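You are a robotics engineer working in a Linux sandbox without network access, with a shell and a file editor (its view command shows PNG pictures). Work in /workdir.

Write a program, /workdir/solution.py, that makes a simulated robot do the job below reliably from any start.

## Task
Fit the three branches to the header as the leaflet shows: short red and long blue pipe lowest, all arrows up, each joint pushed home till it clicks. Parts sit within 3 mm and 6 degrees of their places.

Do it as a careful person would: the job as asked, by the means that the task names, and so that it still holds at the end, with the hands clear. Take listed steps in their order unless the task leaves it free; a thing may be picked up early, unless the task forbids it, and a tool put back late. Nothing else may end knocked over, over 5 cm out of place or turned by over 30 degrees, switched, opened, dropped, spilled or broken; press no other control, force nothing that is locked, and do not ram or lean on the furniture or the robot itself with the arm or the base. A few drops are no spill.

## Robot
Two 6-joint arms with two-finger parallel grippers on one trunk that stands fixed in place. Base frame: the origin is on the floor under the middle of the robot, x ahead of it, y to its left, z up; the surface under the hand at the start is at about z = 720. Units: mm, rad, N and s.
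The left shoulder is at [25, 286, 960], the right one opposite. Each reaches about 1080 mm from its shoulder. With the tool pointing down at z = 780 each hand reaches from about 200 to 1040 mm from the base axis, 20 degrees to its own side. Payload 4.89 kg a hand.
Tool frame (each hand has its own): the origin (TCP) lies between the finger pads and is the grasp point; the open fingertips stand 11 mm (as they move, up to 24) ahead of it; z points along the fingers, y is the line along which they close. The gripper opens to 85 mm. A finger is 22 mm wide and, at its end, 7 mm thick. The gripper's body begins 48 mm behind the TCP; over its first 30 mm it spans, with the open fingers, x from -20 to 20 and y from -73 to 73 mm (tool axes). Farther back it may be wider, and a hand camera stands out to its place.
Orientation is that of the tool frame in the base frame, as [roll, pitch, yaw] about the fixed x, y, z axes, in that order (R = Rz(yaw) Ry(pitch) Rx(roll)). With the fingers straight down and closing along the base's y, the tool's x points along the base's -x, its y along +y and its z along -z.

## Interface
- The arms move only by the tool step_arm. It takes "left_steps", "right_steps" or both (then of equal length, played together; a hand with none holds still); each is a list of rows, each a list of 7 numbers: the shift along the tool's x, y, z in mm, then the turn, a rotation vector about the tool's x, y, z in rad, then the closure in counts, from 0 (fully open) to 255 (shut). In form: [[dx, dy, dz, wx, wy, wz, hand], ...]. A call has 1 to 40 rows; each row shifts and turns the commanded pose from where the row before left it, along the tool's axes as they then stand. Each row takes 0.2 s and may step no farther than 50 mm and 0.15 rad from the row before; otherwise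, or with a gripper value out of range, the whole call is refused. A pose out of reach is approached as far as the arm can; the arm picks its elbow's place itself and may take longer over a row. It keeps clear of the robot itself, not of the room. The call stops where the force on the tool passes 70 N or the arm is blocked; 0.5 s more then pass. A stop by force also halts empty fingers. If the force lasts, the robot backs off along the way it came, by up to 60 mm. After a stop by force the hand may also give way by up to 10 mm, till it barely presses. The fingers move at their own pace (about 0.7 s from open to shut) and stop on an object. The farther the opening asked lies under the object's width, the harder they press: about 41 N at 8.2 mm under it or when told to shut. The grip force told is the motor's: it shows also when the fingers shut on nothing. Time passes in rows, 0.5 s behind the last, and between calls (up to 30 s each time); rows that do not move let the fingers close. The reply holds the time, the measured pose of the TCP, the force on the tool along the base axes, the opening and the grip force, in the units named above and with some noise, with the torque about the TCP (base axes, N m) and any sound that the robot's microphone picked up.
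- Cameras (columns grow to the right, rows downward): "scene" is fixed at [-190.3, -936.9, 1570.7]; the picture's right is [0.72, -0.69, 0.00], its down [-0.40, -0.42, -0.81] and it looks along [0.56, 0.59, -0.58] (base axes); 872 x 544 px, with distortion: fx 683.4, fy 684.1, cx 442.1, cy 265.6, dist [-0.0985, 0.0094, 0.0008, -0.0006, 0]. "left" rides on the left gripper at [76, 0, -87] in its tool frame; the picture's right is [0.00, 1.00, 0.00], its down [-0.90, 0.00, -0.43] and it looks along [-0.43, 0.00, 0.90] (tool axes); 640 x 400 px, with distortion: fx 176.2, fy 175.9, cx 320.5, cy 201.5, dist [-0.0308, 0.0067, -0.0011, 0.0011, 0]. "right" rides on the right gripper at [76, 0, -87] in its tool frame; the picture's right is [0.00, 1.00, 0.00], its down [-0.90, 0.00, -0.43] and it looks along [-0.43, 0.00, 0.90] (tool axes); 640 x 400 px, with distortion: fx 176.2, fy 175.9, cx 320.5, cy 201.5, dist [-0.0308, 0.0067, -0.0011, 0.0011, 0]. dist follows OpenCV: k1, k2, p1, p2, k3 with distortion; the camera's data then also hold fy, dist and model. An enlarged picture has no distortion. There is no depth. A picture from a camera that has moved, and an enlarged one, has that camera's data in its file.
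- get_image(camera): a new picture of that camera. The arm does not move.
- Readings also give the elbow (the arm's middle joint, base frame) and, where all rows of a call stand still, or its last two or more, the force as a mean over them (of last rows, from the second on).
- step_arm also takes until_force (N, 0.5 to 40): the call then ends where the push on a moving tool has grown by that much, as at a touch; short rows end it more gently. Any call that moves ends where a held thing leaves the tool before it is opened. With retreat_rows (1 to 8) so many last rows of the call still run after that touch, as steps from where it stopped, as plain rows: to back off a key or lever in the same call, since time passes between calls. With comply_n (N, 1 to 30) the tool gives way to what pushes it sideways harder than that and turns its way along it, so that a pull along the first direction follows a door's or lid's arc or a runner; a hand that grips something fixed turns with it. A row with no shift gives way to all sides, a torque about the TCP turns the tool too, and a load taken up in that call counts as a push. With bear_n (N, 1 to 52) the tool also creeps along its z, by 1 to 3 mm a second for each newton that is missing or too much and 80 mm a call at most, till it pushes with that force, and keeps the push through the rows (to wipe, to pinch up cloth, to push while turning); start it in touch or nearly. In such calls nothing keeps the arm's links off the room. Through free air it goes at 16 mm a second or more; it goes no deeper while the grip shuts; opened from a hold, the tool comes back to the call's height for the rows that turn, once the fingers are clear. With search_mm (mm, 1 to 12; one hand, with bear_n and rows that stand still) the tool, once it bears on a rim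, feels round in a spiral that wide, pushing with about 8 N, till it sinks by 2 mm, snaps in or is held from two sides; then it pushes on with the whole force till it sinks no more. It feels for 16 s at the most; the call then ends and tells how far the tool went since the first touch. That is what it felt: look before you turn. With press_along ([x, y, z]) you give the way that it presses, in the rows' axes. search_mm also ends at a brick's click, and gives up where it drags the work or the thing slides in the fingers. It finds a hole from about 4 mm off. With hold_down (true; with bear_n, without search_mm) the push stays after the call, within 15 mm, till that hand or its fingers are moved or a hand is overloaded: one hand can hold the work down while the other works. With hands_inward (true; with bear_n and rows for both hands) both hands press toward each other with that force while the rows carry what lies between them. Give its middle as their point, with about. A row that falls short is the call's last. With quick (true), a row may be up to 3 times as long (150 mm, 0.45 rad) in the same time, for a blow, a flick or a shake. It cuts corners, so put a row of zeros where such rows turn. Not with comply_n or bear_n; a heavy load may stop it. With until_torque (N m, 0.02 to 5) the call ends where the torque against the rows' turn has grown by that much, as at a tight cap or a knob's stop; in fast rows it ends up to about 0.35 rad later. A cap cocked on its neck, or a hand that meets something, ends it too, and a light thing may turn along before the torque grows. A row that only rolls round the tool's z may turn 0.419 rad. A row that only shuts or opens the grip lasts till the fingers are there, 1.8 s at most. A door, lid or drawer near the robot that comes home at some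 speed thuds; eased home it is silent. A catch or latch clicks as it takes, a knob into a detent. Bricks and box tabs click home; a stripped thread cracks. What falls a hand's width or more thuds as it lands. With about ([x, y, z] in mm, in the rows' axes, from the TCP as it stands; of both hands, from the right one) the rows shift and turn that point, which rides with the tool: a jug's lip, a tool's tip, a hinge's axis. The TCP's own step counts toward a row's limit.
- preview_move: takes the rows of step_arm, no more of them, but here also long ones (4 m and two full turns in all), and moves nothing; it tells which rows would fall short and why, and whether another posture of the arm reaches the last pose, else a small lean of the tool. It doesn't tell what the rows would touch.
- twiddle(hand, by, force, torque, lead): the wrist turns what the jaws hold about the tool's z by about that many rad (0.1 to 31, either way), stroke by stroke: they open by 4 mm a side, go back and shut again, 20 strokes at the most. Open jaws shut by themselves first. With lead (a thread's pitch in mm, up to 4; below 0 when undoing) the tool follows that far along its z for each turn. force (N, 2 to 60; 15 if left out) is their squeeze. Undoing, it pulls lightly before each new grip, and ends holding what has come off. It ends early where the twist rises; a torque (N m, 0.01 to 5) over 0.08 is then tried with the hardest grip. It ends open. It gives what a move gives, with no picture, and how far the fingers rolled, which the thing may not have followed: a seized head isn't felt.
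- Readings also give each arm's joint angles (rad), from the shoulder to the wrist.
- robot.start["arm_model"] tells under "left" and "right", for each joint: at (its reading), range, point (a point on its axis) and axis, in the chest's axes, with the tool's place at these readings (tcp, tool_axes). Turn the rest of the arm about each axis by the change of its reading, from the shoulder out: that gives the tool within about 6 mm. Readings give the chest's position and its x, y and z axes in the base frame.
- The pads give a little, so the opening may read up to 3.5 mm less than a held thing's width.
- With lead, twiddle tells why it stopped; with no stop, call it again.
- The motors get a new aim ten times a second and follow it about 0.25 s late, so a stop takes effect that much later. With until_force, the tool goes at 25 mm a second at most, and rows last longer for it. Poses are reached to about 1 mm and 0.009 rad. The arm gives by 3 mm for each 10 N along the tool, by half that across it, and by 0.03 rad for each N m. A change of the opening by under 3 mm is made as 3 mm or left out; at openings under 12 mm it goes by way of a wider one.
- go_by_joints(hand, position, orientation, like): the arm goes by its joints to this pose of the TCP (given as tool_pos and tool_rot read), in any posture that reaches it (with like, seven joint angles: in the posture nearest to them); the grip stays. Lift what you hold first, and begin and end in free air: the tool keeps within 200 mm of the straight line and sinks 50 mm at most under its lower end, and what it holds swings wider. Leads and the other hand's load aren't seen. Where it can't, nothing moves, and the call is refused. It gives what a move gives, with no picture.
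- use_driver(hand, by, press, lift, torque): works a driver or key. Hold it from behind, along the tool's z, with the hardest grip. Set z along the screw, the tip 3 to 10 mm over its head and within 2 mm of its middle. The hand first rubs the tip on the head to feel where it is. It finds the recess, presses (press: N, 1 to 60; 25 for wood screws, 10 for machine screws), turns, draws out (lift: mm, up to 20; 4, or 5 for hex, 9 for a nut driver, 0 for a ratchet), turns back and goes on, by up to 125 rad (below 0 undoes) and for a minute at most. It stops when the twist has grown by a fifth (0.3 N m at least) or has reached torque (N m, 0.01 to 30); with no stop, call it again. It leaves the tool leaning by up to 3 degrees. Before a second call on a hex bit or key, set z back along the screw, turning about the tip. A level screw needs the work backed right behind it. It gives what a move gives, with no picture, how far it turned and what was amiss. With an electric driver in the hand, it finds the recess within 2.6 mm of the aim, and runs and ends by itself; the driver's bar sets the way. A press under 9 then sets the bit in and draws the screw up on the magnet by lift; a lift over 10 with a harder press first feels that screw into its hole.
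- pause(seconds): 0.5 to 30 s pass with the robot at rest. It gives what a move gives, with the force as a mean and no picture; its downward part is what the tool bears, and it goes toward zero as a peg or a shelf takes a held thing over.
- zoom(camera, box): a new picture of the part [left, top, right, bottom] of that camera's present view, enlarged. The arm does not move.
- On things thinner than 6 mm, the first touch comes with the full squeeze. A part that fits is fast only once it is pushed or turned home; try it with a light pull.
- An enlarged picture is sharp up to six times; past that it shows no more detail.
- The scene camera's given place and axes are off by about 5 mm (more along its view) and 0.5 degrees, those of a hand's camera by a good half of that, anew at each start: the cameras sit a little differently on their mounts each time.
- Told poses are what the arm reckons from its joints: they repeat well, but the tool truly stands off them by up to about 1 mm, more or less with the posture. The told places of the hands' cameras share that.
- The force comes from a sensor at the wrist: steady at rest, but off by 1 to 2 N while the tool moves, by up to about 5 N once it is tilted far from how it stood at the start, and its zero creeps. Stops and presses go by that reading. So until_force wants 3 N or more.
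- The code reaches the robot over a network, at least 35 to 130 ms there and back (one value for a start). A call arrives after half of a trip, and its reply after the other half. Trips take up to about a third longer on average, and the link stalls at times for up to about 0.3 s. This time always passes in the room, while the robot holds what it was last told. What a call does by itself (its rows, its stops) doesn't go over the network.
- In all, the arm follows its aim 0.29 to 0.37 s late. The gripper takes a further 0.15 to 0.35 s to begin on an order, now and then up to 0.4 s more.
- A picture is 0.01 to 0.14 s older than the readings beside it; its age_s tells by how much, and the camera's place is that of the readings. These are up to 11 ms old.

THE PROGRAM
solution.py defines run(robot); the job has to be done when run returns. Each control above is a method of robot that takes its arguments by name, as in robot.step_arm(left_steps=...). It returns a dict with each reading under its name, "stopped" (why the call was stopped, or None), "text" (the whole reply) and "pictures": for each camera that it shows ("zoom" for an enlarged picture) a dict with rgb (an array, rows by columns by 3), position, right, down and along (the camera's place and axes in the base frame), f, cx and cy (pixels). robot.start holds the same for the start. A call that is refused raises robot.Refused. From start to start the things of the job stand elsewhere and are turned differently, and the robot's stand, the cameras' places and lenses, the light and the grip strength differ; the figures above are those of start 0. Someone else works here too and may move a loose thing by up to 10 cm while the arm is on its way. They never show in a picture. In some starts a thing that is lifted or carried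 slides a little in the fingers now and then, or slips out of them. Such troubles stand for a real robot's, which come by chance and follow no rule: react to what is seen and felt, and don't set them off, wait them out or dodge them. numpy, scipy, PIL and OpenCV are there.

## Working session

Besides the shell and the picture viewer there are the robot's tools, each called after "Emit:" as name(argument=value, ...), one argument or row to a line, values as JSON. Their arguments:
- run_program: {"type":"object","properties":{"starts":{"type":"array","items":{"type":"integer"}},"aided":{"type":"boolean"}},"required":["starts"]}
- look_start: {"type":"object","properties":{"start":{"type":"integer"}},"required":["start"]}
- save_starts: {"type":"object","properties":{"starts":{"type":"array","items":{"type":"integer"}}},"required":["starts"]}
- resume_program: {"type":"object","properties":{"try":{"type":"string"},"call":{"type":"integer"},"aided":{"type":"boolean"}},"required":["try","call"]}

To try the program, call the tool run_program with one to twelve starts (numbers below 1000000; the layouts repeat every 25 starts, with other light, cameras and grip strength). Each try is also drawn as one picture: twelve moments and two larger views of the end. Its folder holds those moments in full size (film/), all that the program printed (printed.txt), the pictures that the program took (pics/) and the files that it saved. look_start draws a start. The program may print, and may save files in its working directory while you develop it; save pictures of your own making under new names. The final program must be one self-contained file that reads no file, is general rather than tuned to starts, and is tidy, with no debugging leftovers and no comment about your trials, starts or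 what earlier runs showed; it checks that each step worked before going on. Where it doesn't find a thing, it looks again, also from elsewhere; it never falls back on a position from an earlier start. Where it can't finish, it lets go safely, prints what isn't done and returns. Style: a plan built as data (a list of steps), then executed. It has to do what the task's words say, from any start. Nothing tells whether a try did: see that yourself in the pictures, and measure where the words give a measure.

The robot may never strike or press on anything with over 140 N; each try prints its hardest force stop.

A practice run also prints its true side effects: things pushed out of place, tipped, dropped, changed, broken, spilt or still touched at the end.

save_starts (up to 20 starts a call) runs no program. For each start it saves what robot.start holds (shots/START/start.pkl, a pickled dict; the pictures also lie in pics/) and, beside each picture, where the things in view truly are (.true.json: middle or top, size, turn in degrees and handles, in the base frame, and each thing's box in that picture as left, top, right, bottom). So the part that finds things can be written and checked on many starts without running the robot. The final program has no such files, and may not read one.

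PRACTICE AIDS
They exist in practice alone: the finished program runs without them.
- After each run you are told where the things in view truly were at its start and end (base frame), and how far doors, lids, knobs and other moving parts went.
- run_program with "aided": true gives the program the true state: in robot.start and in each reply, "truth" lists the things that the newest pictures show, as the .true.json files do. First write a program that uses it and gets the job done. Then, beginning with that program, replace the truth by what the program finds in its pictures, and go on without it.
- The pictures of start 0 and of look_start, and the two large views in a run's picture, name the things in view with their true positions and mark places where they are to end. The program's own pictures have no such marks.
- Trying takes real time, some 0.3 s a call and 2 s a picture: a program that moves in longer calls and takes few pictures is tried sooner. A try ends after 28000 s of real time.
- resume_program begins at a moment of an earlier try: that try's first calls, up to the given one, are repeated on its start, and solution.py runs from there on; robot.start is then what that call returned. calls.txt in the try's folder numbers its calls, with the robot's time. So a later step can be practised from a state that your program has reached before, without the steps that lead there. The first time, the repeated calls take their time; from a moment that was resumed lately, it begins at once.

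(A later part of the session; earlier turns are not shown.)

```bash
cd /workdir && cat src/a_geom.py src/b_kit.py src/c_arm.py
```

```text
"""Fits the three branches to the pipe header, layer by layer as the leaflet shows.

Every part is found in pictures, taken with a slanted grip so that the hand can stand it up,
measured again over its joint, and pushed down until the click is heard. Units: mm, rad, N.
"""
from dataclasses import dataclass, replace
from functools import cached_property, lru_cache
from itertools import chain, islice, product

import cv2
import numpy as np
from scipy import ndimage
from scipy.spatial.transform import Rotation

UP = np.array([0.0, 0.0, 1.0])
TABLE_Z = 720.0


class Trouble(Exception):
    """A step did not work; it may be tried again."""


# ---------------------------------------------------------------- geometry

def unit(v):
    v = np.asarray(v, float)
    return v / np.linalg.norm(v, axis=-1, keepdims=True)


def level(angle):
    """The horizontal direction at this azimuth."""
    return np.array([np.cos(angle), np.sin(angle), 0.0])


def turn(rotvec):
    return Rotation.from_rotvec(rotvec).as_matrix()


def angle_between(a, b):
    return float(np.arccos(np.clip(unit(a) @ unit(b), -1, 1)))


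def axes(z, x_hint):
    """The rotation with this z axis and its x axis as near as can be to the hint."""
    z = unit(z)
    y = unit(np.cross(z, x_hint))
    return np.column_stack([np.cross(y, z), y, z])


class Pose:
    def __init__(self, p=(0, 0, 0), R=None):
        self.p = np.array(p, float)
        self.R = np.eye(3) if R is None else np.array(R, float)

    x = property(lambda self: self.R[:, 0])
    y = property(lambda self: self.R[:, 1])
    z = property(lambda self: self.R[:, 2])

    def __call__(self, points):
        return np.asarray(points, float) @ self.R.T + self.p

    def __matmul__(self, other):
        return Pose(self(other.p), self.R @ other.R)

    def inv(self):
        return Pose(-self.p @ self.R, self.R.T)

    def local(self, points):
        return (np.asarray(points, float) - self.p) @ self.R

    def shifted(self, shift):
        return Pose(self.p + shift, self.R)

    def near(self, other, distance, angle):
        return np.linalg.norm(self.p - other.p) < distance and np.trace(self.R.T @ other.R) > 1 + 2 * np.cos(angle)

    def nudged(self, change):
        """Shifted and turned by six numbers in its own axes."""
        return self @ Pose(change[:3], turn(change[3:]))


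class Solid:
    """A box (three half sizes) or a cylinder along z (radius and half length)."""

    def __init__(self, pose, half):
        self.pose, self.half = pose, np.array(half, float)
        self.reach = float(np.linalg.norm(self.half))

    def placed(self, pose):
        return Solid(pose @ self.pose, self.half)

    def distance(self, points):
        q = self.pose.local(points)
        if len(self.half) == 2:
            q = np.stack([np.hypot(q[..., 0], q[..., 1]), q[..., 2]], -1)
        q = np.abs(q) - self.half
        return np.linalg.norm(np.maximum(q, 0), axis=-1) + np.minimum(q.max(-1), 0)

    def skin(self, spacing):
        """Points on the surface."""
        lines = [np.linspace(-h, h, int(np.ceil(2 * h / spacing)) + 1) for h in self.half]
        if len(self.half) == 3:
            grid = np.stack(np.meshgrid(*lines), -1).reshape(-1, 3)
            return self.pose(grid[np.isclose(np.abs(grid), self.half).any(1)])
        around = np.linspace(0, 2 * np.pi, 4 * max(2, int(1.8 * self.half[0] / spacing)), endpoint=False)
        return self.pose([self.half[0] * level(a) + z * UP for a in around for z in lines[1]])


def box(xs, ys, zs):
    spans = np.array([xs, ys, zs], float)
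    return Solid(Pose(spans.mean(1)), np.abs(spans[:, 1] - spans[:, 0]) / 2)


def rod(a, b, radius):
    a, b = np.array(a, float), np.array(b, float)
    hint = np.eye(3)[np.argmin(np.abs(b - a))]
    return Solid(Pose((a + b) / 2, axes(b - a, hint)), (radius, np.linalg.norm(b - a) / 2))


def distances(solids, points, limit=60.0):
    """For each point the distance to the nearest solid, told up to the limit."""
    flat = points.reshape(-1, 3)
    result = np.full(len(flat), limit)
    if len(flat):
        low, high = flat.min(0), flat.max(0)
        middle, spread = (low + high) / 2, np.linalg.norm(high - low) / 2
        for solid in solids:
            if solid.distance(middle) < spread + limit:
                result = np.minimum(result, solid.distance(flat))
    return result.reshape(points.shape[:-1])


# ---------------------------------------------------------------- the kit

# Colours as log(red / green), log(blue / green) and how far they scatter.
COLOURS = {"mat": (-0.14, -0.08, 0.045), "wood": (0.13, -0.23, 0.055), "dark wood": (0.23, -0.34, 0.07),
           "slate": (-0.11, 0.11, 0.045), "grey": (0.0, 0.01, 0.045), "red": (0.75, -0.03, 0.17),
           "blue": (-0.40, 0.52, 0.14), "brass": (0.22, -0.80, 0.15)}
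VIVID = ("red", "blue", "brass")


def colour_index(name):
    """The place in COLOURS; steel and white count as grey."""
    return list(COLOURS).index(name if name in COLOURS else "grey")


class Shape:
    """A rigid thing as its solids and the edges that a camera may see on it."""

    def __init__(self):
        self.solids, self.barrels, self.edges = [], [], []

    def add_line(self, a, b, colour=None, spacing=2.5):
        count = max(2, int(np.linalg.norm(np.subtract(b, a)) / spacing))
        points = np.linspace(a, b, count + 2)[1:-1]
        self.edges.append((points, np.tile(unit(np.subtract(b, a)), (count, 1)), colour))

    def add_loop(self, corners, colour=None, spacing=2.5):
        for a, b in zip(corners, corners[1:] + corners[:1]):
            self.add_line(a, b, colour, spacing)

    def add_ring(self, middle, radius, colour=None):
        angles = np.linspace(0, 2 * np.pi, int(2.6 * radius), endpoint=False)
        spokes = np.array([level(a) for a in angles])
        self.edges.append((middle + radius * spokes, np.cross(UP, spokes), colour))

    def add_barrel(self, foot, length, radii, colour):
        foot = np.array(foot, float)
        self.barrels.append((foot, length, radii, colour))
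        self.solids.append(Solid(Pose(foot + UP * length / 2), (min(radii), length / 2)))

    def add_hexagon(self, low, high, colour):
        corners = [HEX_CORNER * level(k * np.pi / 3) for k in range(6)]
        for z in (low, high):
            self.add_loop([c + z * UP for c in corners], colour)
        for corner in corners:
            self.add_line(corner + low * UP, corner + high * UP)
        for k in range(3):
            pose = Pose(UP * (low + high) / 2, turn(UP * k * np.pi / 3))
            self.solids.append(Solid(pose, (HEX_CORNER / 2, HEX_FLAT, (high - low) / 2)))

    def outline(self, eye):
        """Points, tangents and colours of the edges that show from the eye (in the shape's frame)."""
        edges = list(self.edges)
        for foot, length, radii, colour in self.barrels:
            dx, dy, _ = eye - foot
            if np.hypot(dx, dy) > 1.3 * max(radii):
                for side in (1, -1):
                    spoke = level(np.arctan2(dy, dx) + side * np.arccos(max(radii) / np.hypot(dx, dy)))
                    a, b = foot + radii[0] * spoke, foot + radii[1] * spoke + length * UP
                    points = np.linspace(a, b, max(1, int(length / 2)) + 2)[1:-1]
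                    edges.append((points, np.tile(unit(b - a), (len(points), 1)), colour))
        points, tangents = (np.vstack([e[k] for e in edges]) for k in (0, 1))
        colours = np.concatenate([[VIVID.index(c) if c in VIVID else -1] * len(p) for p, _, c in edges])
        shown = ~hidden(points, eye, self.solids, -0.12)
        return points[shown], tangents[shown], colours[shown]

    def placed(self, pose):
        return [solid.placed(pose) for solid in self.solids]


def hidden(points, eye, solids, margin):
    """Which of the points lie behind a solid as seen from the eye."""
    steps = np.array([0.7, 2, 4, 7, 11, 16, 22, 29, 37, 46, 56, 68, 82, 98])
    rays = points[:, None] + steps[:, None] * unit(eye - points)[:, None]
    return distances(solids, rays, 5.0).min(1) < margin


HEX_FLAT, HEX_CORNER = 14.0, 16.2
JOINT_DEPTH = 22.0
HANDLE_AT = 25.5


class Part(Shape):
    """A loose part. Its origin is its middle, z is the way that is to point up, x is to face the front.

    sections: (length, lower radius, upper radius, colour) from the bottom up; no radii for a hexagon.
    bores: inner radii at the bottom and the top. arrow: how it shows which end is up, if its shape doesn't.
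    """

    def __init__(self, name, sections, bores, arrow=None, handle=False):
        super().__init__()
        self.name, self.sections, self.arrow, self.handle = name, sections, arrow, handle
        self.length = sum(s[0] for s in sections)
        self.hexagon = any(s[1] is None for s in sections)
        self.radius = max(s[1] or HEX_FLAT for s in sections)
        z = -self.length / 2
        for length, lower, upper, colour in sections:
            if lower is None:
                self.add_hexagon(z, z + length, colour)
            else:
                self.add_barrel(z * UP, length, (lower, upper), colour)
                if lower == upper:
                    self.add_ring(z * UP, lower, colour)
                    self.add_ring((z + length) * UP, upper, colour)
            z += length
        for end, bore in zip((-1, 1), bores):
            if bore:
                self.add_ring(end * self.length / 2 * UP, bore)
        if handle:
            self.add_barrel((HANDLE_AT, 0, -15), 30, (3.9, 3.9), "blue")
            self.solids += [rod((15, 0, 0), (HANDLE_AT, 0, 0), 4.5),
                            box((HANDLE_AT - 2.5, HANDLE_AT + 2.5), (-2.7, 2.7), (-16.5, 16.5))]
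        self.points, self.fine_points = (np.vstack([s.skin(spacing) for s in self.solids]) for spacing in (6, 1.5))
        half = self.length / 2
        self.coat = self.paint([z for z in np.arange(2.5 - half, half - 2, 3) if arrow != "white" or abs(z) > 9], handle)
        self.beyond = self.paint([end * (half + z) for end in (1, -1) for z in (7, 10)], False)
        self.arrow_angles = np.radians((90, 270) if handle else (30, 150, 210, 330) if self.hexagon else range(0, 360, 5))

    def paint(self, heights, handle):
        """Points on the part's side at these heights, their normals, their colours' index and whether they mirror."""
        spots = [(self.radius_at(z) * level(a) + z * UP, level(a), self.section_at(z)[3])
                 for z in heights for a in np.arange(0, 2 * np.pi, np.pi / 12)]
        if handle:
            spots += [((HANDLE_AT, 0, z) + 2.5 * level(a), level(a), "blue")
                      for z in range(-12, 13, 3) for a in np.arange(0, 2 * np.pi, np.pi / 4)]
        points, normals, colours = zip(*spots)
        return np.array(points), np.array(normals), np.array(list(map(colour_index, colours))), np.equal(colours, "steel")

    def section_at(self, z):
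        ends = np.cumsum([s[0] for s in self.sections]) - self.length / 2
        return self.sections[min(int(np.searchsorted(ends, z)), len(ends) - 1)]

    def radius_at(self, z):
        section = self.section_at(z)
        return HEX_FLAT if section[1] is None else (section[1] + section[2]) / 2


def pipe(name, length, radius, colour):
    return Part(name, [(length, radius, radius, colour)], (radius - 2.2,) * 2, arrow="white")


def stop_end(name, radius, colour):
    sections = [(22, radius, radius, "steel"), (12, radius - 0.2, radius - 0.2, colour),
                (2, radius - 0.2, radius - 2.2, colour)]
    return Part(name, sections, (radius - 2.1, 0))


def valve(name, body, colour, handle):
    socket = (22, 13.5, 13.5, "steel")
    return Part(name, [socket, (body, None, None, colour), socket], (11.4, 11.4), "black", handle)


PARTS = {part.name: part for part in (
    pipe("short red pipe", 66, 11, "red"), pipe("long red pipe", 88, 11, "red"),
    pipe("short blue pipe", 66, 11, "blue"), pipe("long blue pipe", 88, 11, "blue"),
    pipe("thick grey pipe", 66, 11, "grey"), pipe("thin grey pipe", 88, 7.5, "grey"),
    valve("check valve", 24, "brass", False), valve("ball valve", 30, "steel", True),
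    Part("reducer", [(22, 13.5, 13.5, "steel"), (4, 13.1, 12.9, "steel"), (9, 12.9, 9.7, "steel"),
                     (22, 10, 10, "steel")], (11.4, 7.9)),
    stop_end("red stop end", 13.5, "red"), stop_end("blue stop end", 13.5, "blue"),
    stop_end("white stop end", 10, "white"))}

# The kit's frame lies on the table under the header's middle: x to the back, y toward the red branch.
BRANCH_Y = {"red": 95.0, "blue": 0.0, "white": -95.0}
BRANCHES = {"red": ("short red pipe", "check valve", "long red pipe", "red stop end"),
            "blue": ("long blue pipe", "ball valve", "short blue pipe", "blue stop end"),
            "white": ("thick grey pipe", "reducer", "thin grey pipe", "white stop end")}
BOARD_TOP, STAND_TOP, RACK_TOP, RIM = 12.0, 24.0, 34.0, 84.0
TABLE = box((-2000, 2000), (-2000, 2000), (-80, 0))
BOARD = box((-120, 140), (-370, 370), (-20, BOARD_TOP))
STAND = box((-50, 50), (-170, 170), (0, STAND_TOP))
RACK = box((-74, 94), (236, 344), (0, RACK_TOP))
LABELS = [box((-47, -33), (-56, 56), (STAND_TOP, STAND_TOP + 0.6))] + [
    rod((-24, y, STAND_TOP), (-24, y, STAND_TOP + 0.6), 7) for y in BRANCH_Y.values()]
RACK_HOLES = [np.array([x, y, 16.0]) for x in (-50, 10, 70) for y in (260, 320)]
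PEGS = [rod((x, -320, 0), (x, -320, 24.5), 9) for x in (-65, 10, 85)]
MAIN_PIPE = [rod((0, -165, 48), (0, 165, 48), 14)] + [
    box((-17, 17), (y - 7, y + 7), (STAND_TOP, 58)) for y in (-145, -47.5, 47.5, 145)]


def with_socket(shape, rim):
    shape.add_barrel(rim - JOINT_DEPTH * UP, JOINT_DEPTH, (13.5, 13.5), "steel")
    shape.add_ring(rim, 13.5)
    shape.add_ring(rim - 0.4 * UP, 11.55)
    return shape


def header_shape():
    shape = Shape()
    shape.solids += MAIN_PIPE
    for colour, y in BRANCH_Y.items():
        with_socket(shape, np.array([0, y, RIM]))
        shape.add_ring((-24, y, STAND_TOP + 0.6), 8, colour)
    return shape


HEADER, SOCKET = header_shape(), with_socket(Shape(), np.zeros(3))
LEAFLET_WIDTH, LEAFLET_DEPTH, LEAFLET_HEIGHT = 420.0, 193.0, 265.0


def ground(points):
    """The height of the table or the kit's flat pieces under these points of the kit's frame."""
    height = np.zeros(points.shape[:-1])
    for solid in (BOARD, STAND, RACK):
        height[(np.abs(points - solid.pose.p) < solid.half)[..., :2].all(-1)] = solid.pose.p[2] + solid.half[2]
    return height


def leaflet_solid(foot):
    """The leaning card, from the pose of the middle of its front edge."""
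    lean = Pose(R=turn([0, np.arctan2(LEAFLET_DEPTH, LEAFLET_HEIGHT), 0]))
    span = LEAFLET_WIDTH / 2 + 8
    return box((-3, 140), (-span, span), (-5, np.hypot(LEAFLET_DEPTH, LEAFLET_HEIGHT) + 5)).placed(foot @ lean)



def seat_of(branch, layer):
    """The place of a branch's part in the kit's frame."""
    lengths = [PARTS[name].length for name in BRANCHES[branch][:layer + 1]]
    return Pose((0, BRANCH_Y[branch], RIM + sum(lengths) - JOINT_DEPTH * len(lengths) - lengths[-1] / 2))


def place_of(part):
    """The part's branch and its layer in it."""
    return next((branch, names.index(part.name)) for branch, names in BRANCHES.items() if part.name in names)

# ---------------------------------------------------------------- the robot

CAMERA_AT = np.array([76.0, 0.0, -87.0])
CAMERA_AXES = np.array([[0, 1, 0], [-0.903, 0, -0.43], [-0.43, 0, 0.903]])
UPPER_ARM, FOREARM, WRIST_OFFSET, WRIST_LINK, TOOL_LENGTH = 425.0, 392.0, 134.0, 100.0, 242.0
MAX_TWIST = 2.98
TRUNK = [box((-300, 135), (-230, 230), (0, 990))] + [rod((25, y, 700), (25, y, 1060), 95) for y in (286, -286)]


def fingertip(width):
    """How far the fingertips stand ahead of the TCP at this opening."""
    return float(np.sqrt(57.15 ** 2 - (width / 2 - 5) ** 2) - 32.4)


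def finger_solids(width):
    half, tip = width / 2, fingertip(width)
    return [solid for side in (1, -1) for solid in (
        box((-11, 11), (side * half, side * (half + 7)), (tip - 38, tip)),
        box((-10, 10), (side * (half + 7), side * (half + 13)), (tip - 38, tip - 6)))]


def palm_solids(width):
    half, tip = width / 2, fingertip(width)
    links = [solid for side in (1, -1) for solid in (
        box((-19, 19), (side * (half + 2), side * (half + 16)), (tip - 60, tip - 38)),
        box((-14, 14), (side * (half + 16), side * (half + 33)), (tip - 60, tip - 42)),
        box((-20, 20), (0, side * (62 + width / 7)), (-92, -46)))]
    camera = Solid(Pose((84, 0, -98), turn([0, -0.44, 0])), (14, 14, 14))
    return links + [camera, rod((38, 0, -120), (75, 0, -103), 7), rod((0, 0, -96), (0, 0, -200), 40),
                    box((-56, -26), (-19, 19), (-120, -80))]


def hand_solids(width):
    return finger_solids(width) + palm_solids(width)


@lru_cache(maxsize=None)
def finger_points(width):
    return np.vstack([s.skin(3.7) for s in finger_solids(width)])


@lru_cache(maxsize=None)
def hand_points(width, fingers):
    return np.vstack([s.skin(12) for s in (hand_solids if fingers else palm_solids)(width)])


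class Arm:
    """One arm: its posture for a tool pose, its readings and its moves."""

    def __init__(self, robot, name):
        self.robot, self.name = robot, name
        start = robot.start
        self.shoulder = np.add(start["arm_model"][name]["point"][0], start["chest position"])
        self.side = np.sign(self.shoulder[1])
        self.lens = start["pictures"][name]
        self.picture_size = np.array(self.lens["rgb"].shape[1::-1])
        self.reading = start
        self.closure = 0
        self.mount = Pose()
        self.cast = None
        self.clicked = False
        self.other = None
        self.dead_ends = []
        self.rest = self.posed((380, 650 * self.side, 1050), -UP, 0.0)
        self.parked = self.solids(self.rest)

    @property
    def pose(self):
        rotation = Rotation.from_euler("xyz", self.reading[self.name + "_tool_rot"])
        return Pose(self.reading[self.name + "_tool_pos"], rotation.as_matrix())

    @property
    def width(self):
        return self.reading[self.name + "_gripper_width"]

    @property
    def empty(self):
        return self.width < 8

    @property
    def force(self):
        return np.array(self.reading[self.name + "_force"])

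    def wrist(self, p, z):
        """The wrist's middle, the normal of the arm's plane and the axis of the middle wrist joint."""
        middle = p - TOOL_LENGTH * z
        dx, dy = (middle - self.shoulder)[:2]
        swing = np.arcsin(min(1.0, WRIST_OFFSET / np.hypot(dx, dy)))
        normal = level(np.arctan2(dy, dx) + self.side * swing + np.pi / 2)
        return middle, normal, unit(np.cross(z, normal))

    def twist(self, pose):
        """The angle of the last joint."""
        link = self.wrist(pose.p, pose.z)[2]
        return float(np.arctan2(-link @ pose.y, -link @ pose.x))

    def posed(self, p, z, twist):
        p, z = np.asarray(p, float), unit(z)
        return Pose(p, axes(z, -self.wrist(p, z)[2]) @ turn(-twist * UP))

    def joints(self, pose):
        """Elbow, forearm's end, first wrist joint and wrist's middle; None where out of reach."""
        middle, normal, link = self.wrist(pose.p, pose.z)
        first = middle - WRIST_LINK * link
        end = first + self.side * WRIST_OFFSET * normal
        span = np.linalg.norm(end - self.shoulder)
        if not 265 < span < UPPER_ARM + FOREARM - 12 or abs(pose.z @ normal) > 0.94:
            return None
        if abs(self.twist(pose)) > MAX_TWIST:
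            return None
        bend = np.arccos((UPPER_ARM ** 2 + span ** 2 - FOREARM ** 2) / (2 * UPPER_ARM * span))
        elbow = self.shoulder + UPPER_ARM * turn(-bend * normal) @ unit(end - self.shoulder)
        return elbow, end, first, middle

    def clearance(self, pose, width, solids, load=None, fingers=True):
        """The least distance of hand, load and links from the solids; -inf where out of reach."""
        joints = self.joints(pose)
        if joints is None:
            return -np.inf
        points = hand_points(round(width), fingers)
        if load is not None:
            points = np.vstack([points, load])
        links = np.vstack([np.linspace(a, b, 6) for a, b in zip(joints, joints[1:])])
        wrist_gap = min(distances(solids, links, 130.0).min(), distances(TRUNK, links[5:], 130.0).min()) - 64
        return min(distances(solids, pose(points)).min(), wrist_gap)

    def solids(self, pose):
        """The arm as an obstacle to the other one."""
        joints = (self.shoulder, *(self.joints(pose) or (pose.p - TOOL_LENGTH * pose.z,)))
        links = [rod(a - 50 * unit(b - a), b + 50 * unit(b - a), 70) for a, b in zip(joints, joints[1:])]
        hand = [rod((0, 0, 30), (0, 0, -50), 60), rod((0, 0, -40), (0, 0, -130), 105), rod((0, 0, -130), (0, 0, -300), 65)]
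        return links + [solid.placed(pose) for solid in hand]

    def between(self, a, b, step):
        """Poses from a to b, one a row, with the last joint kept within its range."""
        twists = self.twist(a), self.twist(b)
        swing = angle_between(a.z, b.z) + abs(twists[1] - twists[0])
        count = int(max(np.linalg.norm(b.p - a.p) / step, swing / 0.11)) + 1
        while True:
            poses = [self.posed(a.p + t * (b.p - a.p), a.z + t * (b.z - a.z), np.interp(t, (0, 1), twists))
                     for t in np.linspace(0, 1, count + 1)]
            if all(m.near(n, 49, 0.14) for m, n in zip(poses, poses[1:])):
                return poses[1:]
            count += 1 + count // 4

    def play(self, rows, **options):
        """Runs the rows; tells whether they all ran."""
        for first in range(0, len(rows), 40):
            steps = [[float(v) for v in row] + [self.closure] for row in rows[first:first + 40]]
            try:
                self.reading = self.robot.step_arm(**{self.name + "_steps": steps}, **options)
            except self.robot.Refused as refusal:
                print(f"The {self.name} arm refused a move: {refusal}")
                return False
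            self.clicked |= "snap" in str(self.reading.get("heard"))
            if self.reading["stopped"]:
                return False
        return True

    def rows_for(self, poses):
        changes = [a.inv() @ b for a, b in zip([self.pose] + poses, poses)]
        return [np.r_[c.p, Rotation.from_matrix(c.R).as_rotvec()] for c in changes]

    def can_follow(self, poses):
        """Asks the robot whether the arm gets through these poses."""
        steps = [row.tolist() + [self.closure] for row in self.rows_for(poses[::-(len(poses) // 40 + 1)][::-1])]
        try:
            return "fall short" not in self.robot.preview_move(**{self.name + "_steps": steps})["text"]
        except self.robot.Refused:
            return True

    def follow(self, poses, **options):
        return self.play(self.rows_for(poses), **options)

    def move(self, goal, step=30.0, **options):
        return self.follow(self.between(self.pose, goal, step), **options)

    def settle(self, goal, tolerance=0.5):
        """Takes out what is left over from a move."""
        for _ in range(4):
            if self.pose.near(goal, tolerance, 0.008):
                break
            self.move(goal, 10.0)

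    def with_camera_at(self, eye, z, twist):
        pose = self.posed(eye, z, twist)
        for _ in range(4):
            pose = self.posed(eye - pose.R @ CAMERA_AT, z, twist)
        return pose

    def pixels(self, pose, points):
        """Where the points show in the whole picture when the tool is in this pose."""
        rays = (pose.local(points) - CAMERA_AT) @ CAMERA_AXES.T
        spots = rays[:, :2] / np.maximum(rays[:, 2:], 1.0)
        square = np.minimum((spots ** 2).sum(1, keepdims=True), 4.0)
        k1, k2 = self.lens["dist"][:2]
        return spots * (1 + k1 * square + k2 * square ** 2) * self.lens["f"] + (self.lens["cx"], self.lens["cy"])

    def sees(self, pose, points):
        """Whether the points would show in the picture, clear of the own fingers."""
        pixels = self.pixels(pose, points)
        if (pixels < 12).any() or (pixels > self.picture_size - 12).any():
            return False
        rays = CAMERA_AT + unit(pose.local(points) - CAMERA_AT)[:, None] * np.arange(30, 150, 6)[:, None]
        return distances(hand_solids(self.width)[:10], rays, 9.0).min() > 4

    def look(self, points=None, zoom=5.0):
        """A picture that is enlarged as far as it still holds the points; the whole view without them."""
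        whole = self.picture_size
        pixels = np.array([0 * whole, whole]) if points is None else self.pixels(self.pose, np.array(points))
        size = whole * np.clip(((np.ptp(pixels, axis=0) + 14) / whole).max(), 1 / zoom, 1)
        corner = np.clip((pixels.min(0) + pixels.max(0) - size) / 2, 0, whole - size)
        reply = self.robot.zoom(camera=self.name, box=[int(v) for v in np.r_[corner, corner + size]])
        return View(reply["pictures"]["zoom"], self)

    def open_to(self, width):
        closure = int(round(np.interp(width, (0, 22.8, 31.9, 60.0, 85.0), (255, 185, 160, 79, 0))))
        if closure != self.closure:
            self.closure = closure
            self.play([np.zeros(6)] * 2)
```

```bash
cd /workdir && cat src/d_vision.py src/e_find.py
```

```text
# ---------------------------------------------------------------- pictures

def chroma(rgb):
    """log(red / green) and log(blue / green)."""
    logs = np.log(rgb + 6.0)
    return logs[..., ::2] - logs[..., 1:2]


def colour_cast(rgb):
    """How far the camera shifts the known colours of the mat and the board."""
    rgb = cv2.GaussianBlur(rgb, (0, 0), 2)
    pixels = chroma(rgb[rgb[..., 1] > 55])
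    edges = np.linspace(-0.255, 0.255, 52)
    counts = [np.histogram2d(*(pixels - COLOURS[name][:2]).T, (edges, edges))[0] for name in ("mat", "wood")]
    both = np.prod([ndimage.gaussian_filter(count, 2.0) for count in counts], 0)
    return edges[list(np.unravel_index(both.argmax(), both.shape))] + 0.005


def colour_shares(rgb):
    """For each pixel, how well it matches each of COLOURS; the shares sum to 1."""
    table = np.array(list(COLOURS.values()), np.float32)
    apart = ((chroma(rgb)[..., None, :] - table[:, :2]) ** 2).sum(-1) / table[:, 2] ** 2
    likeness = (1 + apart / 8) ** -5 / table[:, 2]
    return likeness / likeness.sum(-1, keepdims=True)


def sample(image, uv):
    spots = uv.reshape(-1, uv.shape[-2], 2).astype(np.float32)
    values = cv2.remap(image, spots, None, cv2.INTER_LINEAR, borderMode=cv2.BORDER_REPLICATE)
    return values.reshape(uv.shape[:-1] + image.shape[2:])


class View:
    """An undistorted picture from a hand's camera."""

    def __init__(self, picture, arm):
        self.arm, self.tool = arm, arm.pose
        self.hand = [solid.placed(self.tool) for solid in hand_solids(arm.width)[:10]]
        self.told = Pose(picture["position"], axes(picture["along"], picture["right"]))
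        self.f, self.middle = picture["f"], np.array([picture["cx"], picture["cy"]])
        self.size = np.array(picture["rgb"].shape[1::-1])
        rgb = picture["rgb"].astype(np.float32)
        if arm.cast is None:
            arm.cast = colour_cast(rgb)
        gains = np.exp(-np.insert(arm.cast, 1, 0)).astype(np.float32)
        self.rgb = cv2.GaussianBlur(rgb * gains, (0, 0), 0.7)
        self.shares = colour_shares(cv2.GaussianBlur(self.rgb, (0, 0), 0.8)).astype(np.float32)
        self.vivid = np.ascontiguousarray(self.shares[..., [colour_index(c) for c in VIVID]])

    @property
    def camera(self):
        return self.told @ self.arm.mount

    def project(self, points):
        local = self.camera.local(points)
        return local[..., :2] / np.maximum(local[..., 2:], 1.0) * self.f + self.middle

    def holds(self, uv, border=2):
        return ((uv > border) & (uv < self.size - 1 - border)).all(-1)

    def free_of(self, solids):
        """A mask of the pixels in which neither the hand nor one of the solids shows."""
        mask = np.ones(self.size[::-1], np.float32)
        for solid in self.hand + solids:
            half = np.insert(solid.half, 0, solid.half[0])[-3:] + 2
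            corners = solid.pose(np.array(list(product((-1, 1), repeat=3))) * half)
            corners[:, 2] = np.maximum(corners[:, 2], TABLE_Z)
            if self.camera.local(corners)[:, 2].max() > 0:
                pixels = np.clip(self.project(corners), -30000, 30000).astype(np.int32)
                cv2.fillConvexPoly(mask, cv2.convexHull(pixels), 0)
        return mask


class Traces:
    """The strength of edges in pictures, along short lines across a shape's expected outline.

    place(view, change) gives the shape's pose for a vector of small changes; slope holds how far each
    line's crossing moves with each of them.
    """

    def __init__(self, shape, views, place, change, spread, blockers):
        lines = [self.lay(shape, view, place, change, blockers) for view in views]
        self.slope = np.vstack([line[3] for line in lines])
        self.count = len(self.slope)
        self.owner = np.concatenate([np.full(len(line[0]), k) for k, line in enumerate(lines)])
        if self.count:
            self.scatter = float(np.percentile(np.linalg.norm(self.slope * spread, axis=1), 80))
            self.reach = int(np.clip(3 * self.scatter, 8, 90))
            self.strength = np.vstack([self.read(view, *line[:3]) for view, line in zip(views, lines)
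                                       if len(line[0])])

    @staticmethod
    def lay(shape, view, place, change, blockers):
        pose = place(view, change)
        points, tangents, colours = shape.outline(pose.local(view.camera.p))
        uv = view.project(pose(points))
        along = view.project(pose(points + tangents)) - uv
        keep = view.holds(uv, 5) & ~hidden(pose(points), view.camera.p, blockers + view.hand, 0.7)
        keep &= np.linalg.norm(along, axis=1) > 0.25 * view.f / np.linalg.norm(pose(points) - view.camera.p, axis=1)
        points, uv, across = points[keep], uv[keep], unit(along[keep])[:, ::-1] * (1, -1)
        slope = [((view.project(place(view, change + step)(points)) - uv) * across).sum(1) / 1e-4
                 for step in 1e-4 * np.eye(len(change))]
        return uv, across, colours[keep], np.array(slope).T

    def read(self, view, uv, across, colours):
        spots = uv[:, None] + np.arange(-self.reach, self.reach + 1)[:, None] * across[:, None]
        along = across[:, None, ::-1] * (1, -1)
        rgb = np.mean([sample(view.rgb, spots + k * along) for k in (-3, -1.5, 0, 1.5, 3)], 0)
        rise = np.gradient(rgb, axis=1)
        rise -= ndimage.median_filter(rise, (1, 13, 1), mode="nearest")
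        rise = np.linalg.norm(rise, axis=2) / (ndimage.uniform_filter1d(rgb.mean(2), 15, axis=1) + 40)
        strength = rise ** 2 / (rise ** 2 + max(0.03, 4 * np.median(rise)) ** 2)
        strength *= 0.75 + 0.25 * rise / np.maximum(ndimage.maximum_filter1d(rise, 9, axis=1), 1e-6)
        strength *= (rise / np.maximum(ndimage.maximum_filter1d(rise, 5, axis=1), 1e-6)) ** 2
        own = sample(view.vivid, spots)[np.arange(len(uv)), :, colours]
        swing = ndimage.maximum_filter1d(own, 7, axis=1) - ndimage.minimum_filter1d(own, 7, axis=1)
        return strength * np.where(colours[:, None] < 0, 1, 0.45 + 0.75 * swing) * view.holds(spots)

    def at(self, table, changes):
        spot = np.clip(changes @ self.slope.T + self.reach, 0, 2 * self.reach - 1e-3)
        low, rows = spot.astype(int), np.arange(self.count)
        return table[rows, low] + (spot - low) * (table[rows, low + 1] - table[rows, low])

    def pull(self, changes, blur, stiffness, rest):
        """Draws each guess toward the edges near it; gives the guesses and how well they then lie."""
        offsets = np.arange(-self.reach, self.reach + 1)
        mass, moment = (ndimage.gaussian_filter1d(t, blur, axis=1, mode="constant") * blur
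                        for t in (self.strength, self.strength * offsets))
        aim, weight = moment / (mass + 1e-9), mass / (mass + 0.25) / blur ** 2
        pairs = (self.slope[:, :, None] * self.slope[:, None]).reshape(self.count, -1)
        for _ in range(4):
            weights = self.at(weight, changes)
            normal = (weights @ pairs).reshape(len(changes), len(rest), -1) + np.diag(stiffness)
            drive = (weights * self.at(aim, changes)) @ self.slope + stiffness * rest
            changes = np.linalg.solve(normal, drive[..., None])[..., 0]
        return changes, self.at(self.near(blur), changes).mean(1)

    def near(self, blur):
        """The strongest edge close to each place on the lines, less with its distance."""
        steps = np.arange(-int(2.5 * blur), int(2.5 * blur) + 1)
        return ndimage.grey_dilation(self.strength, structure=-0.3 * (steps[None] / blur) ** 2)


def align(shape, views, place, spread, blockers=(), guesses=160):
    """Lays the shape on its edges in the pictures.

    spread tells how far each of the changes may be from zero. Gives the change and, for each picture,
    a score from 0 to about 1 for how much of the outline was found.
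    """
    spread = np.array(spread, float)
    change, scores = np.zeros(len(spread)), np.zeros(len(views))
    random = np.random.default_rng(1)
    for share in (1.0, 0.25, 0.0):
        traces = Traces(shape, views, place, change, spread * share, list(blockers))
        if traces.count < 12:
            return change, np.zeros(len(views))
        changes = random.normal(size=(int(guesses * share) + 1, len(spread))) * spread * share
        changes[0] = 0
        for blur in np.geomspace(np.clip(traces.scatter / 3, 1.5, 10), 1.2, 4 if share else 2):
            changes, fit = traces.pull(changes, blur, 1 / spread ** 2, -change)
            fit -= 0.002 * (((changes + change) / spread) ** 2).sum(1)
            changes = changes[np.argsort(-fit)[:len(changes) // 2 + 1]]
        change = change + changes[0]
        found = traces.at(traces.near(1.5), changes[:1])[0]
        scores = np.array([found[traces.owner == k].sum() / max(12, (traces.owner == k).sum())
                           for k in range(len(views))])
    return change, scores


def fit_pose(shape, pose, views, spread, blockers=(), guesses=160):
    """The shape's pose in the pictures, from a guess; spread is in the shape's own axes."""
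    change, scores = align(shape, views, lambda view, c: pose.nudged(c), spread, blockers, guesses)
    return pose.nudged(change), scores


def calibrate(kit, views, arms):
    """Finds the kit and the true seat of both cameras from pictures of the header; gives the kit's pose."""
    def kit_at(change):
        return kit.nudged(np.r_[change[:3], 0, 0, change[3]])

    def place(view, change):
        seat = change[4 + 6 * arms.index(view.arm):][:6]
        return view.camera @ view.camera.nudged(seat).inv() @ kit_at(change)

    for scale in (1.0, 0.2):
        spread = np.array([3, 3, 1.5, 0.01] + ([3.0] * 3 + [0.006] * 3) * len(arms)) * scale
        change, scores = align(HEADER, views, place, spread, guesses=60)
        kit = kit_at(change)
        for k, arm in enumerate(arms):
            arm.mount = arm.mount.nudged(change[4 + 6 * k:][:6])
    return kit, scores


# ---------------------------------------------------------------- finding things

AXIS_HEIGHT = 13.0
FLIP = Pose(R=np.diag([1.0, -1.0, -1.0]))


def patch(xs, ys, spacing):
    """A grid of points in a level rectangle."""
    x, y = (np.linspace(a, b, int(abs(b - a) / spacing) + 1) for a, b in (xs, ys))
    return np.stack(np.meshgrid(x, y, [0.0], indexing="ij"), -1)[:, :, 0]


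class Chart:
    """The colours on the table as seen from above, merged from pictures."""

    def __init__(self, frame, xs, ys, step, views, height, blockers=()):
        self.frame, self.step, self.views = frame, step, views
        self.cells = patch(xs, (ys[0], ys[0] + (ys[1] - ys[0]) // step * step), step)
        self.cells[..., 0] = xs[0] + step * np.arange(len(self.cells))[:, None]
        self.cells[..., 2] = height(self.cells)
        points = frame(self.cells)
        total, weights = np.zeros((*points.shape[:2], len(COLOURS)), np.float32), np.zeros(points.shape[:2], np.float32)
        for view in views:
            rays = view.camera.p - points
            reach = np.linalg.norm(rays, axis=-1)
            uv = view.project(points)
            weight = (rays[..., 2] / reach) ** 8 * (view.f / reach) ** 4 * view.holds(uv)
            weight = (weight * sample(view.free_of(list(blockers)), uv)).astype(np.float32)
            total, weights = total + weight[..., None] * sample(view.shares, uv), weights + weight
        self.seen = weights > 1e-6
        self.shares = total / (weights[..., None] + 1e-9)

    def layer(self, *colours):
        return self.shares[..., [colour_index(c) for c in colours]].sum(-1)

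    def matches(self, stencil, angles, count, apart):
        """The best places for a stencil of (points, colours, weight); gives (score, pose) pairs."""
        reach = int(max(np.linalg.norm(points, axis=-1).max() for points, _, _ in stencil) / self.step) + 1
        layers = {colours: self.layer(*colours) for _, colours, _ in stencil}
        scores = []
        for angle in angles:
            kernels = {colours: np.zeros((2 * reach + 1,) * 2, np.float32) for colours in layers}
            for points, colours, weight in stencil:
                spots = np.round(points.reshape(-1, 3) @ turn(angle * UP).T / self.step).astype(int) + reach
                np.add.at(kernels[colours], (spots[:, 0], spots[:, 1]), weight / len(spots))
            scores.append(sum(cv2.filter2D(layers[c], -1, kernels[c], borderType=cv2.BORDER_CONSTANT)
                              for c in layers))
        best, which = np.max(scores, 0), np.argmax(scores, 0)
        found = []
        for _ in range(count):
            cell = np.unravel_index(best.argmax(), best.shape)
            found.append((float(best[cell]), self.frame @ Pose(self.cells[cell], turn(angles[which[cell]] * UP))))
            best[np.linalg.norm((self.cells - self.cells[cell])[..., :2], axis=-1) < apart] = -1
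        return found


def find_kit(views):
    """The kit's rough pose, or None."""
    table = Pose(TABLE_Z * UP)
    chart = Chart(table, (200, 1100), (-800, 800), 4, views, lambda cells: BOARD_TOP)
    cells = patch((-150, 170), (-400, 400), 4).reshape(-1, 3) + 5 * UP
    board, stand = BOARD.distance(cells * (1, 1, 0) - 4 * UP), STAND.distance(cells + 7 * UP)
    wood = ("wood", "dark wood")
    stencil = [(cells[(board < 0) & (stand > 10)], wood, 0.7), (cells[stand < -4], ("slate", "grey"), 0.3),
               (cells[(board > 0) & (board < 25)], wood, -0.5)]
    score, pose = chart.matches(stencil, np.radians(np.arange(-30, 31)), 1, 0)[0]
    return pose.shifted(-BOARD_TOP * UP) if score > 0.6 else None


def find_backdrop(kit, views):
    """The wall at the mat's far edge and the cards that stand before it, as solids."""
    chart = Chart(kit, (60, 600), (-900, 1100), 4, views, lambda cells: 3.0)
    mat = ndimage.binary_opening(chart.layer("mat") > 0.5, np.ones((3, 3)))
    edge = np.percentile((chart.cells[..., 0] * mat).max(0)[mat.any(0)], 80)
    wall = box((edge - 4, edge + 400), (-2000, 2000), (-100, 1500)).placed(kit)
    half = LEAFLET_WIDTH / 2
    stencil = [(patch((2, 14), (-half, half), 4), ("grey",), 1.0),
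               (patch((-14, -2), (-half, half), 4), ("mat",), 0.6)]
    stencil += [(patch((2, 14), (side * half, side * (half + 40)), 4), ("mat",), 0.2) for side in (1, -1)]
    found = chart.matches(stencil, np.radians(np.arange(-10, 10.5)), 2, LEAFLET_WIDTH)
    return [wall] + [leaflet_solid(pose.shifted(-3 * UP)) for score, pose in found if score > 1.25]


class Clutter:
    """Whatever stands on the table and is not known, taken as blocks of one height; also the free spots."""
    HEIGHT = 75.0

    def __init__(self, chart):
        self.chart = chart
        heights = ground(chart.cells)
        low, high = (f(heights, 9) for f in (ndimage.minimum_filter, ndimage.maximum_filter))
        plain = chart.layer("mat") * (low == 0) + chart.layer("wood", "dark wood") * (high > 0) > 0.5
        strange = ndimage.binary_opening(chart.seen & ~plain & (high <= BOARD_TOP), np.ones((6, 6)))
        self.gaps = ndimage.distance_transform_edt(~strange) * chart.step
        flat = chart.seen & ~strange & (low == high) & (high <= BOARD_TOP)
        roomy = ndimage.distance_transform_edt(np.pad(flat, 1))[1:-1, 1:-1] * chart.step > 44
        roomy &= self.gaps > 70
        self.spots = chart.frame(np.dstack([chart.cells[..., :2], heights])[::8, ::8][roomy[::8, ::8]])

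    def distance(self, points):
        local = self.chart.frame.local(points)
        index = (local[..., :2] - self.chart.cells[0, 0, :2]) / self.chart.step
        cell = np.clip(index, 0, np.subtract(self.gaps.shape, 1))
        gap = self.gaps[cell[..., 0].astype(int), cell[..., 1].astype(int)]
        gap = gap + np.linalg.norm(index - cell, axis=-1) * self.chart.step
        return np.hypot(gap, np.maximum(local[..., 2] - self.HEIGHT, 0))


def part_stencil(part):
    """The part as it looks from above when it lies along x."""
    stencil, start = [], -part.length / 2
    colours = {section[3] for section in part.sections}
    for colour in colours:
        points = [patch((z, z), (-0.6 * part.radius_at(z), 0.6 * part.radius_at(z)), 2).reshape(-1, 3)
                  for z in np.arange(start + 1, -start, 2) if part.section_at(z)[3] == colour]
        stencil.append((np.vstack(points), (colour,), 1 / len(colours)))
    for end in (1, -1):
        colour, radius = part.section_at(end * -start)[3], part.radius_at(end * -start)
        stencil.append((patch((end * (3 - start), end * (9 - start)), (-radius / 2, radius / 2), 2), (colour,), -0.25))
        for side in (1, -1):
            flank = patch((0, end * -start), (side * (radius + 3), side * (radius + 7)), 2)
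            stencil.append((flank, (colour,), -0.15))
    return stencil


def resting(part, pose, kit):
    """The pose of the part lying at this place, as it would rest on the table and the kit."""
    along = np.linspace(-0.5, 0.5, 15) * part.length
    way = unit(pose.x * (1, 1, 0))
    heights = ground(kit.local(pose.p + along[:, None] * way)) + [part.radius_at(z) for z in along]
    slopes = np.linspace(-0.45, 0.45, 37)
    middles = (heights - slopes[:, None] * along).max(1) + 0.5 * np.abs(slopes)
    middle = np.r_[pose.p[:2], kit.p[2] + middles.min()]
    return Pose(middle, axes(way + slopes[middles.argmin()] * UP, UP))


def guesses_for(part, chart):
    """Poses in which the part may lie, or stand in the rack."""
    found = chart.matches(part_stencil(part), np.radians(np.arange(0, 360, 10)), 5, 18)
    guesses = [resting(part, pose, chart.frame) for score, pose in found if score > max(0.2, found[0][0] - 0.4)]
    return guesses + [chart.frame @ Pose(hole + UP * part.length / 2) for hole in RACK_HOLES if part.radius < 10]


def silhouette_match(part, middles, ways, views):
    """For each middle and axis, how well the part's colours fill its silhouette and end at its border."""
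    half, total = part.length / 2, 0
    spots = [(z, side * (part.radius_at(z) + out), part.section_at(z)[3], weight)
             for z in np.linspace(2 - half, half - 2, 9) for side in (1, -1) for out, weight in ((-3, 1), (3, -0.6))]
    spots += [(end * (half + 0.6 * part.radius + 3), 0, part.section_at(end * half)[3], -2) for end in (1, -1)]
    along, aside, colours, weights = zip(*spots)
    for view in views:
        across = unit(np.cross(ways, view.camera.p - middles))
        points = middles[:, None] + np.c_[[along]].T * ways[:, None] + np.c_[[aside]].T * across[:, None]
        shares = sample(view.shares, view.project(points))[:, range(len(spots)), list(map(colour_index, colours))]
        total = total + shares @ weights
    return total / len(views)


def colour_spots(part, chart, near):
    """The places on the table that show the part's colours most and are not far from the point."""
    colours = tuple({colour if colour in VIVID else "grey" for *_, colour in part.sections})
    stencil = [(patch((-8, 8), (-8, 8), 2), (colour,), 1.0) for colour in colours]
    stencil += [(patch((x - 6, x + 6), (y - 6, y + 6), 2), colours, -0.25) for x, y in product((-40, 40), repeat=2)]
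    found = [(score - np.linalg.norm((pose.p - near)[:2]) / 400, pose.p)
             for score, pose in chart.matches(stencil, [0.0], 16, 55) if score > 0.3]
    return [spot for _, spot in sorted(found, key=lambda pair: -pair[0])[:3]]


def propped_guess(part, upright, views, blockers):
    """Among many poses tried at random around the place where the part may stand, the one that matches best."""
    random = np.random.default_rng(2)
    ways = unit(random.normal(size=(6000, 3)))
    middles = upright + random.normal(size=ways.shape) * (15, 15, 10)
    middles[:, 2] -= (1 - np.abs(ways[:, 2])) * random.uniform(0, part.length / 2, len(ways))
    for step in (6.0, 4.0, 3.0, 2.0, 1.0, 0.0):
        match = silhouette_match(part, middles, ways, views) - 9 * (distances(blockers, middles, 9.0) < 4)
        best = np.argsort(-match)[:40].repeat(30)
        middles = middles[best] + random.normal(size=(len(best), 3)) * step
        ways = unit(ways[best] + random.normal(size=(len(best), 3)) * step / 30)
    return Pose(middles[0], axes(ways[0], UP + level(0)))


def likeness(coat, pose, views, blockers, unseen):
    """How well the pictures show the coat's colours, from 0 to 1; steel that mirrors the table doesn't count."""
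    points, normals, colours, shiny = coat
    sums, counts = np.zeros((2, len(COLOURS)))
    for view in views:
        uv, sight = view.project(pose(points)), unit(pose.local(view.camera.p) - points)
        facing = (sight * normals).sum(1)
        mirrored = (2 * facing[:, None] * normals - sight) @ pose.R[2]
        keep = (facing > 0.45) & view.holds(uv) & ~(shiny & (mirrored < -0.25))
        keep[keep] = ~hidden(pose(points[keep]), view.camera.p, blockers + view.hand, 0.0)
        if keep.any():
            np.add.at(sums, colours[keep], sample(view.shares, uv[keep])[np.arange(keep.sum()), colours[keep]])
            np.add.at(counts, colours[keep], 1)
    return float(np.mean(sums[counts > 3] / counts[counts > 3])) if (counts > 3).any() else unseen


def arrow_matches(part, pose, views, angles, blockers=()):
    """For each angle, how well that side shows an arrow up the part's z and one down it; NaN where it is not seen."""
    z, arc = np.meshgrid(np.arange(-10, 10.1, 0.5), np.arange(-6, 6.1, 0.5), indexing="ij")
    head, shaft, tip = (4.7, 1.7, 8.7) if part.hexagon else (min(5.5, 0.6 * part.radius), 2.0, 8.0)
    arrow = (np.abs(arc) < np.where(z > 0, head * (1 - z / tip), shaft * (z > -tip))).astype(np.float32)
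    arrow = cv2.GaussianBlur(arrow, (0, 0), 1) * (1 if part.arrow == "white" else -1)
    arrow -= arrow.mean(0)
    matches = np.full((len(angles), 2), np.nan)
    for view, (k, angle) in product(views, enumerate(angles)):
        normal = level(angle)
        if normal @ unit(pose.local(view.camera.p)) < 0.3:
            continue
        if part.hexagon:
            points = HEX_FLAT * normal + arc[..., None] * np.cross(UP, normal)
        else:
            around = angle + arc / part.radius
            points = part.radius * np.stack([np.cos(around), np.sin(around), 0 * z], -1)
        uv = view.project(pose(points + z[..., None] * UP))
        if view.holds(uv).all() and not hidden(pose([part.radius * normal]), view.camera.p, blockers, 0.0)[0]:
            shade = np.log(sample(view.rgb, uv)[..., 1] + 20)
            shade -= shade.mean(0)
            scale = np.linalg.norm(arrow) * np.sqrt((shade ** 2).sum() + shade.size * 0.02 ** 2)
            matches[k] = np.fmax(matches[k], [(shade * arrow).sum() / scale, (shade * arrow[::-1]).sum() / scale])
    return matches


def arrow_match(part, pose, views):
    """How well the printed arrows match pointing up the part's z, and down it, from 0 to 1."""
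    return np.nan_to_num(arrow_matches(part, pose, views, part.arrow_angles)).max(0)


def with_blank_sides(part, pose, views, blockers):
    """The check valve's pose, turned so that its two faces without an arrow are toward its y."""
    matches = arrow_matches(part, pose, views, np.radians(range(90, 450, 60)), blockers).max(1)
    note("  faces", matches)
    blank = np.nan_to_num(matches - 0.45).reshape(2, 3).sum(0).argmin()
    return pose @ Pose(R=turn(blank * np.pi / 3 * UP))


@dataclass
class Sighting:
    """A part's pose, how well the pictures bear it out, and how clearly they tell its top from its foot."""
    part: Part
    pose: Pose
    score: float
    sureness: float

    def solids(self):
        return self.part.placed(self.pose)

    def clashes(self, other):
        axis = np.linspace(-0.4, 0.4, 9)[:, None] * other.part.length * UP
        points = other.pose(np.vstack([axis, other.part.points]))
        return self.part is other.part or distances(self.solids(), points, 1.0).min() < -5


def examine(part, guess, views, blockers, slack=1.0):
    """Fits the part to the pictures near the guess, whichever way round it lies."""
    def spun(pose, count):
        return [pose @ Pose(R=turn(2 * np.pi * k / count * UP)) for k in range(count)]

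    def looks(pose):
        return likeness(part.coat, pose, views, blockers, 0.75 * (abs(pose.z[2]) > 0.7))

    starts = spun(guess, 12)[:12 if part.handle else 2 if part.hexagon else 1]
    if not part.arrow:
        starts.append(guess @ FLIP)
    spread = np.array([2.5, 2.5, 2.5, 0.07, 0.07, 0.15 if part.hexagon else 1e-4]) * slack
    found = []
    for start in sorted(starts, key=looks)[-3:]:
        pose, edges = fit_pose(part, start, views, spread, blockers, 80)
        pose = max(spun(pose, 6), key=looks) if part.handle else pose
        score = (edges.max() + edges.mean()) / 2 * min(1.0, 0.2 + looks(pose))
        score *= 1 - 0.4 * likeness(part.beyond, pose, views, blockers, 0.4) if abs(pose.z[2]) < 0.7 else 1
        found.append(Sighting(part, pose, score, 0.0))
    best, *others = sorted(found, key=lambda sighting: -sighting.score)
    if part.arrow:
        if part.hexagon and not part.handle:
            best.pose = with_blank_sides(part, best.pose, views, blockers)
        up, down = arrow_match(part, best.pose, views)
        best.pose = best.pose if up > down else best.pose @ FLIP
        best.score *= min(1.0, 0.7 + 0.4 * max(up, down))
        best.sureness = abs(up - down)
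    else:
        best.sureness = best.score - max([0.0] + [o.score for o in others if o.pose.z @ best.pose.z < 0])
    return best


def find_propped(part, uprights, views, blockers):
    """The sighting of the part standing with its middle at one of these points, or leaning there; else None."""
    guesses = [Pose(point) for point in uprights] + [propped_guess(part, uprights[-1], views, blockers)]
    found = [examine(part, guess, views, blockers, 1.5) for guess in guesses]
    note("  propped", part.name, len(views), *[np.r_[s.pose.p - uprights[0], s.pose.z, s.score] for s in found])
    found = [s for s in found if s.score > 0.42 and distances(blockers, s.pose.p[None])[0] > -8 * (s.pose.z[2] > 0.99)]
    return max(found, key=lambda sighting: sighting.score, default=None)


def best_set(options, chosen=(), record=(0.0, ())):
    """From lists of sightings, at most one of each list so that none clash and the scores sum highest."""
    total = sum(sighting.score for sighting in chosen)
    if total + sum(max((s.score for s in row), default=0) for row in options) <= record[0]:
        return record
    if not options:
        return total, chosen
    for sighting in options[0]:
        rest = [[s for s in row if not sighting.clashes(s)] for row in options[1:]]
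        record = best_set(rest, chosen + (sighting,), record)
    return best_set(options[1:], chosen, record)


def find_parts(parts, chart, blockers, mistaken):
    """The sightings of those of the parts that show in the chart's pictures, leaving out known mistakes."""
    options = []
    for part in parts:
        row = []
        for guess in guesses_for(part, chart):
            near = [view for view in chart.views if view.holds(view.project(guess.p), 20)]
            if near:
                near.sort(key=lambda view: np.linalg.norm(view.camera.p - guess.p) / view.f)
                row.append(examine(part, guess, near[:3], blockers))
        row.sort(key=lambda sighting: -sighting.score)
        options.append([s for k, s in enumerate(row) if s.score > 0.27 and not any(
            o.part is part and np.linalg.norm(o.pose.p - s.pose.p) < 8 for o in row[:k] + mistaken)][:4])
    return best_set(options)[1]
```

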